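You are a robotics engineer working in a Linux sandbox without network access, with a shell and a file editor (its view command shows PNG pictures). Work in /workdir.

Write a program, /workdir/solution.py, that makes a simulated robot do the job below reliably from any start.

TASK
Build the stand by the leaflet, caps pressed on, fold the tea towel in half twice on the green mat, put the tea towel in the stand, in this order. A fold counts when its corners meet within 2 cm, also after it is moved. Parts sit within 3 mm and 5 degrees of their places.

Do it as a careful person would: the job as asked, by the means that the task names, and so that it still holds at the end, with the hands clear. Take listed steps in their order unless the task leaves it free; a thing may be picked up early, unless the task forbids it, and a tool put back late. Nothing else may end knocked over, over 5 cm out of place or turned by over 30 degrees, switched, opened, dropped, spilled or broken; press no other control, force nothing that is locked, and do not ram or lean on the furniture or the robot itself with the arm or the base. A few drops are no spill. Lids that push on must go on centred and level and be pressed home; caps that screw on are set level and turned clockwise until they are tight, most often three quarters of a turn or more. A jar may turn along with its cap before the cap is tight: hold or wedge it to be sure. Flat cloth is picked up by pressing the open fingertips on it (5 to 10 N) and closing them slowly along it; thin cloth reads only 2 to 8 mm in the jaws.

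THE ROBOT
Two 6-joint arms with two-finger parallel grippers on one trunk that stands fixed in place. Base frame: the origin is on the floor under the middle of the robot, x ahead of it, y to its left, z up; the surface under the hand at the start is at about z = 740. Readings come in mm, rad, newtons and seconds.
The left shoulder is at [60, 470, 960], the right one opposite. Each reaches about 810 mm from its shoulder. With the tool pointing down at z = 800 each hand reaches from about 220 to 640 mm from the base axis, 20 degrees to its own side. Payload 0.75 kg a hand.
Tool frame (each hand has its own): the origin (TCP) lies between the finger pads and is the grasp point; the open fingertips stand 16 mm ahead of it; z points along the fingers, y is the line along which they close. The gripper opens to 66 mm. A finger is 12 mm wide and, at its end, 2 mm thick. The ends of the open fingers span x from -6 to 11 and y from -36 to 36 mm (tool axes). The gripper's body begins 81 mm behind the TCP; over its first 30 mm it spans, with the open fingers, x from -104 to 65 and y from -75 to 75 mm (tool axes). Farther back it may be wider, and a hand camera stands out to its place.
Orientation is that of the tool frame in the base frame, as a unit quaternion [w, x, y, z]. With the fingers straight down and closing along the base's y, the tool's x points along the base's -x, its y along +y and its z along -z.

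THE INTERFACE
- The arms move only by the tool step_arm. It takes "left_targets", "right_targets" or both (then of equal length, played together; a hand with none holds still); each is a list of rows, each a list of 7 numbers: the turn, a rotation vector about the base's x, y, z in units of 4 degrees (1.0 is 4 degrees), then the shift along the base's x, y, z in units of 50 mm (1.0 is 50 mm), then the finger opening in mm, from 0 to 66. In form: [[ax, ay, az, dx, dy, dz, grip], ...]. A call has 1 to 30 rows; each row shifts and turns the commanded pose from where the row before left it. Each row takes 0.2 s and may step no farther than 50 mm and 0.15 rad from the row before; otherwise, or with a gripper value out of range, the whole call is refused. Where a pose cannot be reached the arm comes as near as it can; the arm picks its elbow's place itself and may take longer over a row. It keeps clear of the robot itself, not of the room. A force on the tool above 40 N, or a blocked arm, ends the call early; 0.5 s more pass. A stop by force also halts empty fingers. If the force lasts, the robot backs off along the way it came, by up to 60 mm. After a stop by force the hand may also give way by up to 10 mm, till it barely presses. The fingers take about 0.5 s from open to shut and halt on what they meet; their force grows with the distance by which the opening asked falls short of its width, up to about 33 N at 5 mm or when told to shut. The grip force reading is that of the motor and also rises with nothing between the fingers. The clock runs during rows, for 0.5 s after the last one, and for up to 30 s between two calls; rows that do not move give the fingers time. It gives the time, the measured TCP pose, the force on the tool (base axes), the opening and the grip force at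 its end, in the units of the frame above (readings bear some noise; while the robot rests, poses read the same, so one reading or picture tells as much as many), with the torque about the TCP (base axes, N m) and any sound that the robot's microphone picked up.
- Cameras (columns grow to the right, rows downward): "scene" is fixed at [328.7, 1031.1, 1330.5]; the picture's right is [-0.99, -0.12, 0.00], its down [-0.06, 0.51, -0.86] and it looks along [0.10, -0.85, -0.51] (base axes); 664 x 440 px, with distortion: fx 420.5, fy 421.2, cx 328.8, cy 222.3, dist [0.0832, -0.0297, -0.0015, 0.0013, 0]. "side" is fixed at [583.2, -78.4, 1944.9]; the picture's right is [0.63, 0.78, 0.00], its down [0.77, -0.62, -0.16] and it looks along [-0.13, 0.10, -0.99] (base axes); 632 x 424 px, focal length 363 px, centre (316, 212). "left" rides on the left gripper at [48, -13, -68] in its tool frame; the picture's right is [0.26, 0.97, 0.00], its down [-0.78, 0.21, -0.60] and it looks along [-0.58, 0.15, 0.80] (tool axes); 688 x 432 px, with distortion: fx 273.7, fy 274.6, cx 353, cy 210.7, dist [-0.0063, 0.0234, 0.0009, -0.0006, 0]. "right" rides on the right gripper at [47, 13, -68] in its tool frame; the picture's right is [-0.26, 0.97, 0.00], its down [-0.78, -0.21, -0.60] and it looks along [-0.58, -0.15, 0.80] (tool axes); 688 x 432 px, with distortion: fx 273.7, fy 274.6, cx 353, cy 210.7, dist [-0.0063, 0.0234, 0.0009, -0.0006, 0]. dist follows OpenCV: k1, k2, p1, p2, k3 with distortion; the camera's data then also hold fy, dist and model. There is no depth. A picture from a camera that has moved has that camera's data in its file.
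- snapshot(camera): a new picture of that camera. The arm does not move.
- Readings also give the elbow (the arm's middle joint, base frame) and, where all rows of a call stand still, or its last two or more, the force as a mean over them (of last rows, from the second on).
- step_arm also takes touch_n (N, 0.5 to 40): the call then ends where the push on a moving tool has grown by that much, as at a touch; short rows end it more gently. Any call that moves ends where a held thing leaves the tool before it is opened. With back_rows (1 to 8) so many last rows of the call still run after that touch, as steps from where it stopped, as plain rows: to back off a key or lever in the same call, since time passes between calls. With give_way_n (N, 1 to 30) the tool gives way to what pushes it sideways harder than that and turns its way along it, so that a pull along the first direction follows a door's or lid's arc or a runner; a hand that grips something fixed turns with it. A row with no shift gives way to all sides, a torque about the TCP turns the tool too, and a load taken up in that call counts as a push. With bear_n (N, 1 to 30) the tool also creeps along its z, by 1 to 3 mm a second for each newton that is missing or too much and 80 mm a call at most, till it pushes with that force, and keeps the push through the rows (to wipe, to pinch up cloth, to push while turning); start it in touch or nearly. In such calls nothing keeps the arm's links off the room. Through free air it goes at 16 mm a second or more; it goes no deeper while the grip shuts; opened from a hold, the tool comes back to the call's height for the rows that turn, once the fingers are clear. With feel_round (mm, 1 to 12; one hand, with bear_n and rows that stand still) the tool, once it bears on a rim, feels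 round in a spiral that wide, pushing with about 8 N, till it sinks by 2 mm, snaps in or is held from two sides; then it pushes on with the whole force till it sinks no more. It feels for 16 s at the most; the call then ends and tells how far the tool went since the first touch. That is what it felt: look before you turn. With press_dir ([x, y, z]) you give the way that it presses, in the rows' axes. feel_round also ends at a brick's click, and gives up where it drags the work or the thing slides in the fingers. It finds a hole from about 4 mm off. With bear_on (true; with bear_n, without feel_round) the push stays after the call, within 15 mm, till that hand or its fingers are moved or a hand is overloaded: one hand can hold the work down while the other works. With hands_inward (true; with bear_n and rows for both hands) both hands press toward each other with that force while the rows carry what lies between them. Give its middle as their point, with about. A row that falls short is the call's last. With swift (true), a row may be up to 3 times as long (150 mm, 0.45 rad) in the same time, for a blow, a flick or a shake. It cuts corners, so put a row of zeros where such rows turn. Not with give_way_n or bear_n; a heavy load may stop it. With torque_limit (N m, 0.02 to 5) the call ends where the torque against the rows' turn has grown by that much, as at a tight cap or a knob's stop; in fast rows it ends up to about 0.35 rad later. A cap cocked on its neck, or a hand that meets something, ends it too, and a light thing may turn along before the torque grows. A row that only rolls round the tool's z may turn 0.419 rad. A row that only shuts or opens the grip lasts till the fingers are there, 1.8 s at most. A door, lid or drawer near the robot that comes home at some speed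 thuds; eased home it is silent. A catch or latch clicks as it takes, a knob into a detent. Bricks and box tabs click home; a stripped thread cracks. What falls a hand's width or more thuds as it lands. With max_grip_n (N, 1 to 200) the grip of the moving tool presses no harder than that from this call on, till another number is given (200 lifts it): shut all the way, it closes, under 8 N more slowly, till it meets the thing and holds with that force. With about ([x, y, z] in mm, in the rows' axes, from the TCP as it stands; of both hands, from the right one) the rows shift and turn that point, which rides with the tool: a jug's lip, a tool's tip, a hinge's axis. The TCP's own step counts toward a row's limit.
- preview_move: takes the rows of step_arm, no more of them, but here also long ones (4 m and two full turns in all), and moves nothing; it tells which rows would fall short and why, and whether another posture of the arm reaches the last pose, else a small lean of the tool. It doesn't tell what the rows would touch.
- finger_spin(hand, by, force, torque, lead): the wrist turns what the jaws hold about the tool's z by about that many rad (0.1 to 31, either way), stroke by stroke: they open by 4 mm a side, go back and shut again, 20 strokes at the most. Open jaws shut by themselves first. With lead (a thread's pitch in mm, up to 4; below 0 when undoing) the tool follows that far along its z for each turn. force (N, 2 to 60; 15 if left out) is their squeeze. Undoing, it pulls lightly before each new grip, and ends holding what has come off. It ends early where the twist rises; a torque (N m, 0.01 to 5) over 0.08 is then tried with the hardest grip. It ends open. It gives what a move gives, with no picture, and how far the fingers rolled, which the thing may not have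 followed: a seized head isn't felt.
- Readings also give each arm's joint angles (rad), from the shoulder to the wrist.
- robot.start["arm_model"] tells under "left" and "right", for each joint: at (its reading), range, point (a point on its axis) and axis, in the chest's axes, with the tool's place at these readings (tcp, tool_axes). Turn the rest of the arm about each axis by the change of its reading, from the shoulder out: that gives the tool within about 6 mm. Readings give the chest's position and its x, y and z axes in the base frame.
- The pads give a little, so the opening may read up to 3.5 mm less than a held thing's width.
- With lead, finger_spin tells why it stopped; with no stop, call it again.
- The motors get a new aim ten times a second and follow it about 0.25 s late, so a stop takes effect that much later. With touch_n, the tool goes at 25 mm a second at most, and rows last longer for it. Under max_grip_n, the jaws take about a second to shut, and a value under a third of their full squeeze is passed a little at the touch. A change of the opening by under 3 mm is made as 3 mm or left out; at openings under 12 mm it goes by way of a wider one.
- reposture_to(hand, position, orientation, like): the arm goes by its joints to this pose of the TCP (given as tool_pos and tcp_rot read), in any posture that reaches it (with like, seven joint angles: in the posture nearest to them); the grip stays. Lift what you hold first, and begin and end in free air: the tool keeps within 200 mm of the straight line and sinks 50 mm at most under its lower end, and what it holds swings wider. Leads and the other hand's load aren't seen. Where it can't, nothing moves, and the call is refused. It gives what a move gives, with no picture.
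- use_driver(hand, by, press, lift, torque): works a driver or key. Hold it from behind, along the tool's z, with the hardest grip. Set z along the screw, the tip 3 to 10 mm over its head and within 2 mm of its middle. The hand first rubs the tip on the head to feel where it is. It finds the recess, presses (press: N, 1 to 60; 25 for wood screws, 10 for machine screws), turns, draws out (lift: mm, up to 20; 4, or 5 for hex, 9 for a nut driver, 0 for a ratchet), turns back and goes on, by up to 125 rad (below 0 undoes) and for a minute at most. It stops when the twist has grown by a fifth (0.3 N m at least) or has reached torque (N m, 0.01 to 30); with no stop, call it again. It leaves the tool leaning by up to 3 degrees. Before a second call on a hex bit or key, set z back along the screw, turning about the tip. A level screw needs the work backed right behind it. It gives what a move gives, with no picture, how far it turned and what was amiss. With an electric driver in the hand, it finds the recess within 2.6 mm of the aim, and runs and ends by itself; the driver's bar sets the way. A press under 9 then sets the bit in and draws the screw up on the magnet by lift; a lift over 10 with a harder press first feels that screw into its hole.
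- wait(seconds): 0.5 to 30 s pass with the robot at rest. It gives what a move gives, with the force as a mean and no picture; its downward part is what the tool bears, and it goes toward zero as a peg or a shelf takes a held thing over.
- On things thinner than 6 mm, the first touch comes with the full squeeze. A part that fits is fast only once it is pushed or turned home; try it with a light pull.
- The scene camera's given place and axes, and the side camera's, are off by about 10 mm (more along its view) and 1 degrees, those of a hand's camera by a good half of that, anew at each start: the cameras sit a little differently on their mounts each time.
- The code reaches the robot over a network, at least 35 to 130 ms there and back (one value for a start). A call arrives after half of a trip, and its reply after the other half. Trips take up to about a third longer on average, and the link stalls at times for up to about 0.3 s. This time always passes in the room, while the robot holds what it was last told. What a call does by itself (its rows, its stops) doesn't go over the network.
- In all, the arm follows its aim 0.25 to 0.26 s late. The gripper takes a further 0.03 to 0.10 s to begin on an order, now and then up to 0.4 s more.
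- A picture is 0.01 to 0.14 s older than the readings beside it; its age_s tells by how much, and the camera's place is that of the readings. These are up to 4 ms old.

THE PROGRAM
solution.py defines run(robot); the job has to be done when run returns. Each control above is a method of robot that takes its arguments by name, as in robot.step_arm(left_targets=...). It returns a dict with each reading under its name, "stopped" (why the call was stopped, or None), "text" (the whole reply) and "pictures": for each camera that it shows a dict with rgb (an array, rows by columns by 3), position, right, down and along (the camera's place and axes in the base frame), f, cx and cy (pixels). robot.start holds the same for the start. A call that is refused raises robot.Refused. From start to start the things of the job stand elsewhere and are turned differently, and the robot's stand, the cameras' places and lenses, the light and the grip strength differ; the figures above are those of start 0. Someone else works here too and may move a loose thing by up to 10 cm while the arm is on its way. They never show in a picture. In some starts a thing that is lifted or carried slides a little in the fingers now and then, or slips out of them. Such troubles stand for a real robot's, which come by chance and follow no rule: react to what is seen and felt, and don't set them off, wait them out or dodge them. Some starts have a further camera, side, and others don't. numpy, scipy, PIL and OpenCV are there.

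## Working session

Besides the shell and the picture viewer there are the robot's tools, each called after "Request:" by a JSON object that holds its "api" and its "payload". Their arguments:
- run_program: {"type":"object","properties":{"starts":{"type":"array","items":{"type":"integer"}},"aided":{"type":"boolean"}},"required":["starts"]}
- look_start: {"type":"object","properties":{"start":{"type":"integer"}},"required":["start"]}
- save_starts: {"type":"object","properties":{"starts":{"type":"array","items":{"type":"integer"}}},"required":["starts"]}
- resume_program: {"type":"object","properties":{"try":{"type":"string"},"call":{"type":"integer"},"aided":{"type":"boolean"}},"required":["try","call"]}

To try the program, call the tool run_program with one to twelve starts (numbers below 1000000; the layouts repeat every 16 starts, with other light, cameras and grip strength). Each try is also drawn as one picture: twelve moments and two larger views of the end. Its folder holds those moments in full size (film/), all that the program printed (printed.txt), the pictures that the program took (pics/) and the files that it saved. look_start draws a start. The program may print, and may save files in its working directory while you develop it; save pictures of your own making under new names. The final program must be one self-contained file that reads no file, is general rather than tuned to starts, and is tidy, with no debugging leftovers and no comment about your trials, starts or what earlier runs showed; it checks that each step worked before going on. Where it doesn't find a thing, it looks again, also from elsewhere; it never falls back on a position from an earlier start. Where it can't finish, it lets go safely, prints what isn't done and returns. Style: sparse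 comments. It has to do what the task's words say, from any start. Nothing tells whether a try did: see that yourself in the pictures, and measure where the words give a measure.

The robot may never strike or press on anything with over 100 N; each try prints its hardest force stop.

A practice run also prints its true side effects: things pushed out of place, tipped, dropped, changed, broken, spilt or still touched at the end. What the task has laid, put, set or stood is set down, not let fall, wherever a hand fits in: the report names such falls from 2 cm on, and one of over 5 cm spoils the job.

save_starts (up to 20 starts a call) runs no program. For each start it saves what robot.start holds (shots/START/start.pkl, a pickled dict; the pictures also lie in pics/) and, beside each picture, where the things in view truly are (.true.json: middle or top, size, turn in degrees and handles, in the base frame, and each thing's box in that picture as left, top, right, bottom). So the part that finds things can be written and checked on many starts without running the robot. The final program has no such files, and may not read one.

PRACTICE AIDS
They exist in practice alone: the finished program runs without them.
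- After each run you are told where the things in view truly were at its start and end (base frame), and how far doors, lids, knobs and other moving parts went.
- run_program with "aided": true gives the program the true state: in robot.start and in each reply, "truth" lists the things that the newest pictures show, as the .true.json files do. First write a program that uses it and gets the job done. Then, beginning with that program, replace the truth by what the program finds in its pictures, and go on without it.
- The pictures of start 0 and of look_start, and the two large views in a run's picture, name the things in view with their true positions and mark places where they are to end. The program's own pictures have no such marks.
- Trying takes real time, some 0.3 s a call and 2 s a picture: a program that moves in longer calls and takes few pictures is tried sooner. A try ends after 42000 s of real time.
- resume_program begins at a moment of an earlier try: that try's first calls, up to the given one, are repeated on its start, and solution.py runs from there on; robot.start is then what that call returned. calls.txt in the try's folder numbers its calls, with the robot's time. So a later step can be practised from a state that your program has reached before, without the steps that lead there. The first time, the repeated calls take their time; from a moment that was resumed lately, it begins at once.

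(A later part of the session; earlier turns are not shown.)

```bash
cd /workdir; for s in 1 9 13; do echo "== $s"; grep -v "settle\|^  File\|^    [a-z^]\|Traceback\| cal t" runs/024_start$s/log.txt | cut -c1-190 | tail -9; done; echo == 0; grep -v "shot\|settle" runs/024_start0/log.txt | cut -c1-190 | head -48
```

```text
== 1
   shot 58 right stand t 95.5 [ 506.18 -536.61  943.34]
STAND [ 408.73 -450.81  750.9 ] 0.97 0.8604657 moved [0.4  1.04 0.22] [ 0.06  0.07 -0.02]
   shot 60 right bar t 99.4 [ 426.83 -451.12  881.  ]
BAR price board [ 416.87 -450.82  751.18] 90.98 0.5094503
   STOP stopped in row 3 (right hand): the force on the tool passed its limit at 51 N (the readings are from after the stop); the commanded pose is now the measured one []
    ~~~~~~~~~^^^^^^^^^^^^^^^^^^^^^
    ~~~~~~~~~~~~~~~~~~^^^^^^^^^^^^^^^^^^^^^^^^
<run_path>.Trouble: a move was stopped: stopped in row 3 (right hand): the force on the tool passed its limit at 51 N (the readings are from after the stop); the commanded pose is now the me

== 9
   shot 66 right ref t 100.2 [ 489.89 -389.    799.08]
HELD 6.9 [ 0.37 -1.18 45.86] [ 0.37  0.58 45.89] 0.02 [0.71 0.38] 0.67617714 (np.float64(39.5), 0.8873676061630249)
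   shot 73 left bar t 114.2 [348.23 382.33 877.73]
BAR long slat [330.62 384.07 736.59] -90.2 0.27230808
   STOP stopped in row 3 (left hand): the force on the tool passed its limit at 42 N (the readings are from after the stop); the commanded pose is now the measured one []
    ~~~~~~~~~^^^^^^^^^^^^^^^^^^^^^
    ~~~~~~~~~~~~~~~~~~^^^^^^^^^^^^^^^^^^^^^^^^
<run_path>.Trouble: a move was stopped: stopped in row 3 (left hand): the force on the tool passed its limit at 42 N (the readings are from after the stop); the commanded pose is now the mea

== 13
   shot 58 right stand t 91.1 [ 516.21 -427.99  945.47]
STAND [ 417.25 -339.77  751.73] 1.1 0.8718529 moved [0.18 1.07 0.23] [ 0.1  -0.03 -0.01]
   shot 60 right bar t 94.7 [ 435.19 -340.63  882.01]
BAR price board [ 424.42 -338.46  753.5 ] 90.88 0.60725945
   STOP stopped in row 3 (right hand): the force on the tool passed its limit at 48 N (the readings are from after the stop); the commanded pose is now the measured one []
    ~~~~~~~~~^^^^^^^^^^^^^^^^^^^^^
    ~~~~~~~~~~~~~~~~~~^^^^^^^^^^^^^^^^^^^^^^^^
<run_path>.Trouble: a move was stopped: stopped in row 3 (right hand): the force on the tool passed its limit at 48 N (the readings are from after the stop); the commanded pose is now the me

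== 0
cal left [ 0.51 -0.05  0.27 -1.98 -1.38  1.75 -4.81 -2.61 -3.54  0.28  0.4   0.08  0.02  0.   -0.02 -0.18]
cal right [ 0.01 -0.07  0.46 -0.76 -0.76 -0.45 -5.39 -3.56  3.7   0.42 -0.53  0.    0.03  0.02 -0.01 -0.03]
cal pairs 5397 misfit 0.28 [640 640 640 596 660 640 596 640 640 640 640 640 640 634 640  20 640 608]
9 2
STAND [ 498.81 -345.99  750.16] -7.68 0.8183231 moved [ 0.35 -0.01  0.54] [-0.03  0.11  0.03]
BAR price board [ 507.09 -346.81  750.4 ] 82.25 0.58747524
HELD 6.8 [-0.74 -2.14 44.96] [-0.73 -0.12 45.09] -0.13 [-0.37  0.3 ] 0.7097805 (np.float64(46.5), 0.48316875100135803)
BAR long slat [330.18 430.26 746.65] 92.61 0.818539
BAR long slat [342.55  -0.56 741.74] -179.81 0.97273713
HELD 16.9 [-2.72  1.94 15.73] [-2.72  0.25 15.76] -0.56 [0.17 0.43] 0.87072015 (np.float64(-0.0), 0.4814673662185669)
  hover [ 0.27 -0.71 72.8   0.09 -0.06  0.3 ] (np.float64(-0.0), 0.5479844808578491)
  BLOCKED 0 (0, 0, 0) [ 1.95 -0.16 46.41  0.05  0.17  0.23] 47.0 (np.float64(5.5), 0.7921894788742065) [5.9 0.7 1.4] None
STAND [ 497.93 -346.28  750.32] -7.91 0.83537287 moved [-0.83 -0.41  0.15] [-0.02  0.06 -0.23]
BAR long slat [348.56  -0.1  741.82] -179.3 0.9534077
HELD 16.9 [-1.3   1.05 15.64] [-1.31  0.18 15.69] -0.17 [0.04 0.34] 0.84171987 (np.float64(-0.0), 0.4758264124393463)
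  hover [ 5.76  0.83 68.35  0.34 -1.03  0.14] (np.float64(7.5), 0.52425217628479)
  BLOCKED 1.5 (0, 0, 0) [ 4.09 -0.53 44.67  0.14 -0.24  0.07] 47.0 (np.float64(11.5), 0.7687820792198181) [ 1.2 -0.6 -0.4] None
STAND [ 496.38 -346.35  750.34] -8.39 0.8398932 moved [-1.53 -0.28  0.01] [-0.   -0.02 -0.48]
BAR long slat [346.01  -0.83 741.74] -179.23 0.9701138
HELD 16.9 [-0.93  0.99 15.75] [-0.94  0.15 15.81] -0.33 [-0.14  0.22] 0.8614757 (np.float64(-0.0), 0.4676799178123474)
  hover [ 3.14 -3.2  72.87  0.02  0.02 -0.03] (np.float64(-0.0), 0.5570185780525208)
  BLOCKED 1.5 (2, 0, 0) [ 2.73 -0.26 46.08  0.2   0.26 -0.1 ] 47.0 (np.float64(15.5), 0.8079720139503479) [4.8 0.4 2.3] None
STAND [ 494.09 -346.3   750.33] -8.89 0.8441576 moved [-2.27 -0.28 -0.03] [ 0.02  0.04 -0.5 ]
BAR long slat [339.59  -3.55 733.97] 178.38 0.3185016
HELD 16.9 [-2.   -6.82 23.32] [-1.99 -0.2  23.3 ] -0.41 [-0.27 -0.39] 0.21180107 (np.float64(25.0), 0.5166821479797363)
  hover [ 0.75 -1.61 72.02  0.19  0.13  1.01] (np.float64(25.0), 0.6013582944869995)
  BLOCKED 1.5 (0, 2, 0) [ 1.77 -2.42 53.71 -0.23  0.67  0.12] 47.0 (np.float64(43.5), 0.615074098110199) [ 2.9 -0.6 16.3] None
STAND [ 494.29 -346.15  750.19] -8.98 0.8379109 moved [ 0.17  0.18 -0.14] [-0.01  0.02 -0.09]
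BAR long slat [352.53   2.36 741.66] -179.69 0.9638844
HELD 16.9 [ 0.64  0.55 15.86] [ 0.66  0.14 15.95] -0.26 [-0.3   0.46] 0.81105053 (np.float64(-0.0), 0.4723397493362427)
  hover [ 4.9  -0.49 70.4   0.17 -0.61 -0.31] (np.float64(-0.0), 0.5291027426719666)
  BLOCKED 1.5 (0, 0, 0) [ 3.23 -2.08 48.5   0.33 -0.03  0.19] 47.0 (np.float64(-37.5), 0.9362843036651611) [ 2.1 -1.6  8.6] None
STAND [ 491.51 -338.55  750.43] -7.22 0.052086934 moved [-3.93  7.07  0.2 ] [ 0.   -0.01  1.76]
BAR long slat [349.43   4.95 744.84] -179.08 0.4945484
HELD 17.3 [ 1.05 -3.67 22.65] [ 1.05 -0.26 22.66] -0.01 [-0.14 -0.34] 0.09868151 (np.float64(15.0), 0.9476661086082458)
  hover [ 0.77  0.02 73.25 -0.05 -0.09  0.31] (np.float64(17.0), 0.6049348711967468)
  BLOCKED 1.5 (0, 0, 0) [ 4.03 -2.44 43.93  0.03 -0.32 -0.1 ] 47.0 (np.float64(17.5), 0.5549209117889404) [ 0.4 -0.3  3.4] None
STAND [ 496.61 -333.56  750.43] -4.51 0.067004606 moved [4.43 5.6  0.04] [-0.01 -0.02  2.7 ]
BAR long slat [339.95   3.93 752.19] 177.72 0.950085
HELD 16.9 [-1.06 -0.95 15.78] [-1.12  0.16 15.75] 0.02 [0.03 0.31] 0.7752854 (np.float64(-0.0), 0.4676564931869507)
  hover [ 1.59  1.56 72.75  0.22 -0.14 -0.25] (np.float64(-0.5), 0.5465580821037292)
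  ENGAGED 1.5 (0, 0, 0) [ 2.13 -3.49 45.33  0.18 -0.14  0.26] 47.0 (np.float64(-0.5), 0.5414210557937622) [-0.2 -1.3  2.3] None
  down [-4.15  3.52  0.01] [ 1.1 -0.2  0.9]
STAND [ 501.68 -331.06  749.31] -3.08 0.095213495 moved [ 4.86  2.89 -1.08] [-0.03 -0.    1.43]
BAR long slat [374.65 435.06 745.13] 92.9 0.98475635
BAR long slat [346.97   0.6  750.51] 179.28 0.98516136
HELD 16.9 [-1.78  1.27 16.02] [-1.87  0.01 15.9 ] 1.1 [0.89 0.35] 0.8166082 (np.float64(-0.0), 0.4983650743961334)
  hover [ 2.45 -2.5  71.87  0.05  0.09 -0.02] (np.float64(-1.5), 0.5628746151924133)
```

```bash
cd /workdir && wc -l src/*.py dev/*.py
```

```text
   111 src/a_geom.py
   251 src/b_arm.py
   198 src/c_shot.py
   127 src/d_fit.py
   133 src/e_find.py
    64 src/f_hand.py
   820 dev/_all.py
    37 dev/an1.py
    15 dev/an2.py
    58 dev/an3.py
    13 dev/an4.py
    25 dev/an5.py
    66 dev/ba.py
    35 dev/base0.py
    10 dev/build.py
    88 dev/cloth0.py
    36 dev/devtools.py
    56 dev/e10.py
    45 dev/e11.py
    79 dev/e12.py
    52 dev/e13.py
    43 dev/e14.py
    39 dev/e15.py
    26 dev/e16.py
    85 dev/e17.py
   118 dev/e18.py
    14 dev/e2.py
    25 dev/e3.py
    16 dev/e4.py
    25 dev/e5.py
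    54 dev/e6.py
    57 dev/e7.py
    41 dev/e8.py
    19 dev/e9.py
    33 dev/kin.py
    78 dev/lib.py
    11 dev/mont.py
    16 dev/summ.py
     9 dev/t1.py
    17 dev/t2.py
    45 dev/t3.py
    10 dev/t4.py
    26 dev/t5.py
    19 dev/t6.py
    13 dev/t7.py
    13 dev/tri.py
  3171 total
```

```bash
cd /workdir && cat src/a_geom.py src/b_arm.py
```

```text
"""Builds the tea towel stand, folds the towel twice and lays it in the stand.

Lengths are in mm. Poses are 4 x 4 matrices in the base frame.
"""
import functools
import itertools

import cv2
import numpy as np
from scipy.optimize import least_squares
from scipy.spatial.transform import Rotation

import pickle, time, traceback  #dev
LOG = open('log.txt', 'w') if __name__ != 'sol' else None  #dev
KEPT = []  #dev
def say(*a):  #dev
    with np.printoptions(precision=2, suppress=True, linewidth=250):  #dev
        print(*[round(x, 2) if isinstance(x, float) else x for x in a], file=LOG, flush=True)  #dev
def keep(*a):  #dev
    if LOG:  #dev
        with open('log.pkl', 'ab') as f:  #dev
            pickle.dump(a, f)  #dev

TABLE = 740.0
UP = np.array([0.0, 0.0, 1.0])
rad, deg, norm = np.radians, np.degrees, np.linalg.norm


class Trouble(Exception):
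    """A step that did not work."""


# ---------------------------------------------------------------- geometry

def rx(a):
    c, s = np.cos(a), np.sin(a)
    return np.array([[1, 0, 0], [0, c, -s], [0, s, c]])


def ry(a):
    c, s = np.cos(a), np.sin(a)
    return np.array([[c, 0, s], [0, 1, 0], [-s, 0, c]])


def rz(a):
    c, s = np.cos(a), np.sin(a)
    return np.array([[c, -s, 0], [s, c, 0], [0, 0, 1]])


def spin(vector):
    return cv2.Rodrigues(np.asarray(vector, float))[0]


def turn_of(matrix):
    return Rotation.from_matrix(matrix[:3, :3]).as_rotvec()


def frame(position=(0, 0, 0), axes=np.eye(3)):
    pose = np.eye(4)
    pose[:3, :3], pose[:3, 3] = axes, position
    return pose


def inverse(pose):
    return frame(-pose[:3, :3].T @ pose[:3, 3], pose[:3, :3].T)


def apply(pose, points):
    return np.asarray(points, float) @ pose[:3, :3].T + pose[:3, 3]


def shifted(pose, by):
    return frame(pose[:3, 3] + by, pose[:3, :3])


def raised(pose, by):
    return shifted(pose, by * UP)


def blend(a, b, share):
    axes = spin(share * turn_of(b @ inverse(a))) @ a[:3, :3]
    return frame(a[:3, 3] + share * (b[:3, 3] - a[:3, 3]), axes)


def unit(vector):
    return vector / max(norm(vector), 1e-9)


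def wrap(angle, period=2 * np.pi):
    return (angle + period / 2) % period - period / 2


def bearing(vector):
    return np.arctan2(vector[1], vector[0])


def toward(angle):
    return np.array([np.cos(angle), np.sin(angle), 0.0])


def at_height(point, z):
    return np.array([point[0], point[1], z])


def tool_pose(position, heading, pitch=0.0, roll=0.0):
    """Fingers down; the hand camera looks along heading, and pitch leans the fingers that way."""
    return frame(position, rz(heading) @ rx(roll) @ ry(np.pi - pitch))


def heading_of(pose):
    return bearing(pose[:3, 1]) - np.pi / 2


# ---------------------------------------------------------------- arms

UPPER_ARM, FOREARM, HAND = np.array([59.6, 0.0, 300.0]), 300.0, 199.8
TIP = 16.0
OPEN = 66.0
JOINT_LOW = np.array([-2.0, -1.6, 0.45, -2.6, 0.15, -2.9])
JOINT_HIGH = np.array([2.0, 1.17, 2.95, 2.6, 2.1, 2.9])
FRICTION, LOAD_FRICTION = rad([0.33, 0.1, 0.38, 0.15, 0.1, 0.2]), rad([0, 0.08, 0, 0, 0, 0])
SAG = rad([0.0, 0.13, 0.085, 0.0, 0.0, 0.0])


class Arm:
    """Kinematics, calibration and friction state of one arm."""

    def __init__(self, name, start):
        self.name = name
        self.side = 1 if name == 'left' else -1
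        self.shoulder = np.array(start['arm_model'][name]['point'][1]) + start['chest position']
        self.errors = np.zeros(16)
        self.tint = np.ones(3, np.float32)
        self.grip = OPEN
        self.update(start)
        self.aim = self.read.copy()
        self.slack = np.zeros(6)
        self.goal = self.pose
        self.mount = inverse(self.fk(self.read)) @ camera_pose(start['pictures'][name])

    def update(self, reply):
        w, x, y, z = reply[self.name + '_tcp_rot']
        axes = Rotation.from_quat([x, y, z, w]).as_matrix()
        self.read = self.ik(frame(reply[self.name + '_tool_pos'], axes))
        self.opening = reply[self.name + '_grip_width']
        self.force = np.array(reply[self.name + '_contact_force'])

    def fk(self, q):
        upper = rz(q[0]) @ ry(q[1])
        fore = upper @ ry(q[2])
        axes = fore @ rz(q[3]) @ ry(q[4]) @ rz(q[5])
        return frame(self.shoulder + upper @ UPPER_ARM + FOREARM * fore[:, 2] + HAND * axes[:, 2], axes)

    def ik(self, pose):
        wrist = pose[:3, 3] - HAND * pose[:3, 2] - self.shoulder
        upper, crook = norm(UPPER_ARM), np.arctan2(UPPER_ARM[0], UPPER_ARM[2])
        bend = np.arccos(np.clip((wrist @ wrist - upper ** 2 - FOREARM ** 2) / (2 * upper * FOREARM), -1, 1))
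        waist = bearing(wrist)
        lift = (np.arctan2(norm(wrist[:2]), wrist[2]) - crook
                - np.arctan2(FOREARM * np.sin(bend), upper + FOREARM * np.cos(bend)))
        rest = (rz(waist) @ ry(lift + bend + crook)).T @ pose[:3, :3]
        return np.array([waist, lift, bend + crook, bearing(rest[:, 2]),
                         np.arccos(np.clip(rest[2, 2], -1, 1)), np.arctan2(rest[2, 1], -rest[2, 0])])

    def margin(self, pose):
        """How far the nearest joint is from its limit at this pose; below zero it is out of reach."""
        q = self.ik(pose)
        return min((q - JOINT_LOW).min(), (JOINT_HIGH - q).min())

    @staticmethod
    def load(q):
        """Rough gravity torque on each joint, N m."""
        fore = ry(q[1] + q[2])
        hand = fore @ rz(q[3]) @ ry(q[4])
        lever = np.cross(hand[:, 2], -0.7 * UP)
        elbow = lever[1] + 4.1 * fore[0, 2]
        shoulder = elbow + 0.024 * (ry(q[1]) @ UPPER_ARM)[0]
        return np.array([0.0, shoulder, elbow, lever @ fore[:, 2], lever @ hand[:, 1], 0.0])

    def offsets(self, q, errors=None):
        errors = self.errors if errors is None else errors
        flex = np.r_[0, errors[12:16], 0] * (self.load(q) - [0, 8, 4, 0, 0, 0])
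        return rad(errors[:6] + flex)

    def true_camera(self, q, errors=None):
        errors = self.errors if errors is None else errors
        mount = frame(self.mount[:3, 3] + errors[6:9], spin(rad(errors[9:12])) @ self.mount[:3, :3])
        return self.fk(q + self.offsets(q, errors)) @ mount

    @property
    def pose(self):
        return self.fk(self.read + self.offsets(self.read))

    def reading_for(self, pose):
        q = self.ik(pose)
        return q - self.offsets(q)

    def lag(self, q, slack):
        """How far the joints rest from their aim after moving in the directions slack (-1 to 1)."""
        load = self.load(q)
        return SAG * load - slack * (FRICTION + LOAD_FRICTION * np.abs(load))

    def natural_heading(self, point):
        return bearing(point - self.shoulder)


def camera_pose(picture):
    axes = np.array([picture['right'], picture['down'], picture['along']], float).T
    return frame(picture['position'], Rotation.from_matrix(axes).as_matrix())


class Rig:
    """Moves the arms to true poses and takes pictures."""

    def __init__(self, robot):
        self.robot = robot
        self.left, self.right = Arm('left', robot.start), Arm('right', robot.start)
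        self.arms = (self.left, self.right)
        self.clock = 0.0  #dev
        self.calls = 0  #dev
        self.truth = robot.start.get('truth')  #dev

    def take(self, reply):
        for arm in self.arms:
            arm.update(reply)
        self.clock = reply['clock']  #dev
        self.calls += 1  #dev
        self.reply = reply  #dev
        return reply

    def resync(self, arm, pose=None):
        """Gives the arm an absolute aim, after a call that left the aim unknown."""
        if pose is not None:
            arm.goal = pose
        q = arm.reading_for(arm.goal)
        arm.slack = np.clip((q - arm.read) / rad(0.3), -1, 1)
        arm.aim = q - arm.lag(q, arm.slack)
        aim = arm.fk(arm.aim)
        x, y, z, w = Rotation.from_matrix(aim[:3, :3]).as_quat()
        self.take(self.robot.reposture_to(hand=arm.name, position=aim[:3, 3].tolist(), orientation=[w, x, y, z]))

    def send(self, aims, grips=None, **options):
        """Plays joint aims, {arm: [q, ...]}, ramping to any new grips; returns why it was stopped, if it was."""
        count = len(next(iter(aims.values())))
        widths = {arm: np.linspace(arm.grip, (grips or {}).get(arm, arm.grip), count + 1)[1:] for arm in aims}
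        for first in range(0, count, 30):
            rows, part = {}, slice(first, first + 30)
            for arm, path in aims.items():
                poses = [arm.fk(q) for q in [arm.aim] + path[part]]
                rows[arm.name + '_targets'] = [
                    [*(deg(turn_of(b @ inverse(a))) / 4).tolist(), *((b - a)[:3, 3] / 50).tolist(), float(width)]
                    for a, b, width in zip(poses, poses[1:], widths[arm][part])]
                arm.aim, arm.grip = path[part][-1], widths[arm][part][-1]
            reply = self.take(self.robot.step_arm(**rows, **options))
            keep('step', self.calls, [(a.name, a.aim.copy(), a.read.copy(), a.force, np.array(reply[a.name + '_moment']), reply.get(a.name + '_mean force'), a.slack.copy()) for a in aims])  #dev
            if reply['stopped'] or 'out of reach' in reply['text']:
                say('   STOP', reply['stopped'], [l for l in reply['text'].split('\n') if 'reach' in l])  #dev
                for arm in aims:
                    arm.aim, arm.goal = arm.read.copy(), arm.pose
                return reply['stopped'] or 'out of reach'
        return None

    def follow(self, paths, speed=180.0, pressing=False, **options):
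        """Moves along {arm: [pose, ...]} together, easing in and out."""
        paths = {arm: [arm.goal] + path for arm, path in paths.items()}
        spans = np.max([[max(norm((b - a)[:3, 3]), 270 * norm(turn_of(b @ inverse(a))), 1e-3)
                         for a, b in zip(path, path[1:])] for path in paths.values()], axis=0)
        marks = np.r_[0, np.cumsum(spans)]
        top = min(speed, 180.0) * 0.2
        steps = []
        while sum(steps) < marks[-1]:
            steps.insert(0, min(top, 6.0 * 2 ** min(len(steps), 4)))
        if len(steps) > 3:
            steps = [steps[0] / 2] + steps
        places = np.interp(np.cumsum(steps) / sum(steps) * marks[-1], marks, np.arange(len(marks)))
        aims, slacks = {}, {}
        for arm, path in paths.items():
            aims[arm] = []
            last, slack = arm.reading_for(path[0]), arm.slack
            for place in places:
                k = min(int(place), len(spans) - 1)
                pose = blend(path[k], path[k + 1], place - k)
                q = arm.reading_for(pose)
                if arm.margin(pose) < min(-0.06, arm.margin(path[0]) - 0.01) or abs(q[5] - last[5]) > 1:
                    raise Trouble(f'the {arm.name} arm cannot reach {pose[:3, 3].round()}')
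                slack = np.clip(slack + (q - last) / rad(0.1), -1, 1)
                if pressing:
                    slack[1] = max(slack[1], 0.3)
                last = q
                aims[arm].append(q - arm.lag(q, slack))
            slacks[arm] = slack
        aims = self.within_limits(aims)
        for arm, path in paths.items():
            arm.goal, arm.slack = path[-1], slacks[arm]
        return self.send(aims, **options)

    @staticmethod
    def within_limits(aims):
        """Splits the rows that would step too far."""
        out = {arm: [] for arm in aims}
        for row in zip(*aims.values()):
            lasts = [out[arm][-1] if out[arm] else arm.aim for arm in aims]
            pairs = [(arm.fk(a), arm.fk(b)) for arm, a, b in zip(aims, lasts, row)]
            parts = int(max(max(norm((b - a)[:3, 3]) / 47, norm(turn_of(b @ inverse(a))) / 0.143) for a, b in pairs)) + 1
            for arm, a, b in zip(aims, lasts, row):
                out[arm] += [a + (b - a) * (k + 1) / parts for k in range(parts)]
        return out

    def move(self, arm, *poses, speed=180.0):
        """A free move; a wide turn of the wrist goes the way that its joint allows."""
        path = [arm.goal]
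        for pose in poses:
            start, roll = path[-1], (arm.ik(path[-1])[5], arm.ik(pose)[5])
            if abs(roll[1] - roll[0]) > 1.5:
                for share in (0.25, 0.5, 0.75):
                    fingers = unit(start[:3, 2] + share * (pose[:3, 2] - start[:3, 2]))
                    axes = spin(np.cross(start[:3, 2], fingers)) @ start[:3, :3]
                    q = arm.ik(frame(blend(start, pose, share)[:3, 3], axes))
                    path.append(arm.fk(np.r_[q[:5], roll[0] + share * (roll[1] - roll[0])]))
            path.append(pose)
        self.move_together({arm: path[1:]}, speed)

    def move_together(self, paths, speed=180.0, **options):
        stopped = self.follow(paths, speed, **options)
        if stopped:
            for arm in paths:
                self.resync(arm, arm.pose)
            raise Trouble(f'a move was stopped: {stopped}')

    def settle(self, *arms, within=1.0, tries=5):
        """Works off what friction left of the way to the goal."""
        for _ in range(tries):
            aims = {}
            for arm in arms:
                miss = arm.goal @ inverse(arm.pose)
                if max(norm((arm.goal - arm.pose)[:3, 3]), 130 * norm(turn_of(miss))) < within:
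                    continue
                q = arm.reading_for(arm.goal)
                due = np.abs(q - arm.read) > within * rad([0.055, 0.055, 0.08, 0.15, 0.15, 0.2])
                way = np.sign(q - arm.read)
                onward = due & (way * arm.slack > 0.99)
                arm.slack = np.where(due, way, arm.slack)
                aim = np.where(onward, arm.aim + q - arm.read, np.where(due, q - arm.lag(q, 0.85 * arm.slack), arm.aim))
                aims[arm] = [(arm.aim + aim) / 2, aim]
            if not aims or self.send(aims):
                break
            say('      settle', *[np.r_[(a.goal - a.pose)[:3, 3], deg(turn_of(a.goal @ inverse(a.pose)))] for a in aims])  #dev

    def jaws(self, arm, opening, rows=1, **options):
        arm.grip = opening
        self.send({arm: [arm.aim] * rows}, **options)
        return arm.opening

    def shoot(self, arm, tag=''):
        reply = self.robot.snapshot(camera=arm.name)
        picture = reply['pictures'][arm.name]
        self.truth = reply.get('truth')  #dev
        shot = Shot(picture, arm)
        say('   shot', self.calls + 1, arm.name, tag, 't', self.clock, arm.pose[:3, 3])  #dev
        self.calls += 1  #dev
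        keep('shot', self.calls, tag, arm.name, picture, arm.errors.copy(), arm.mount, arm.opening, self.truth)  #dev
        return shot
```

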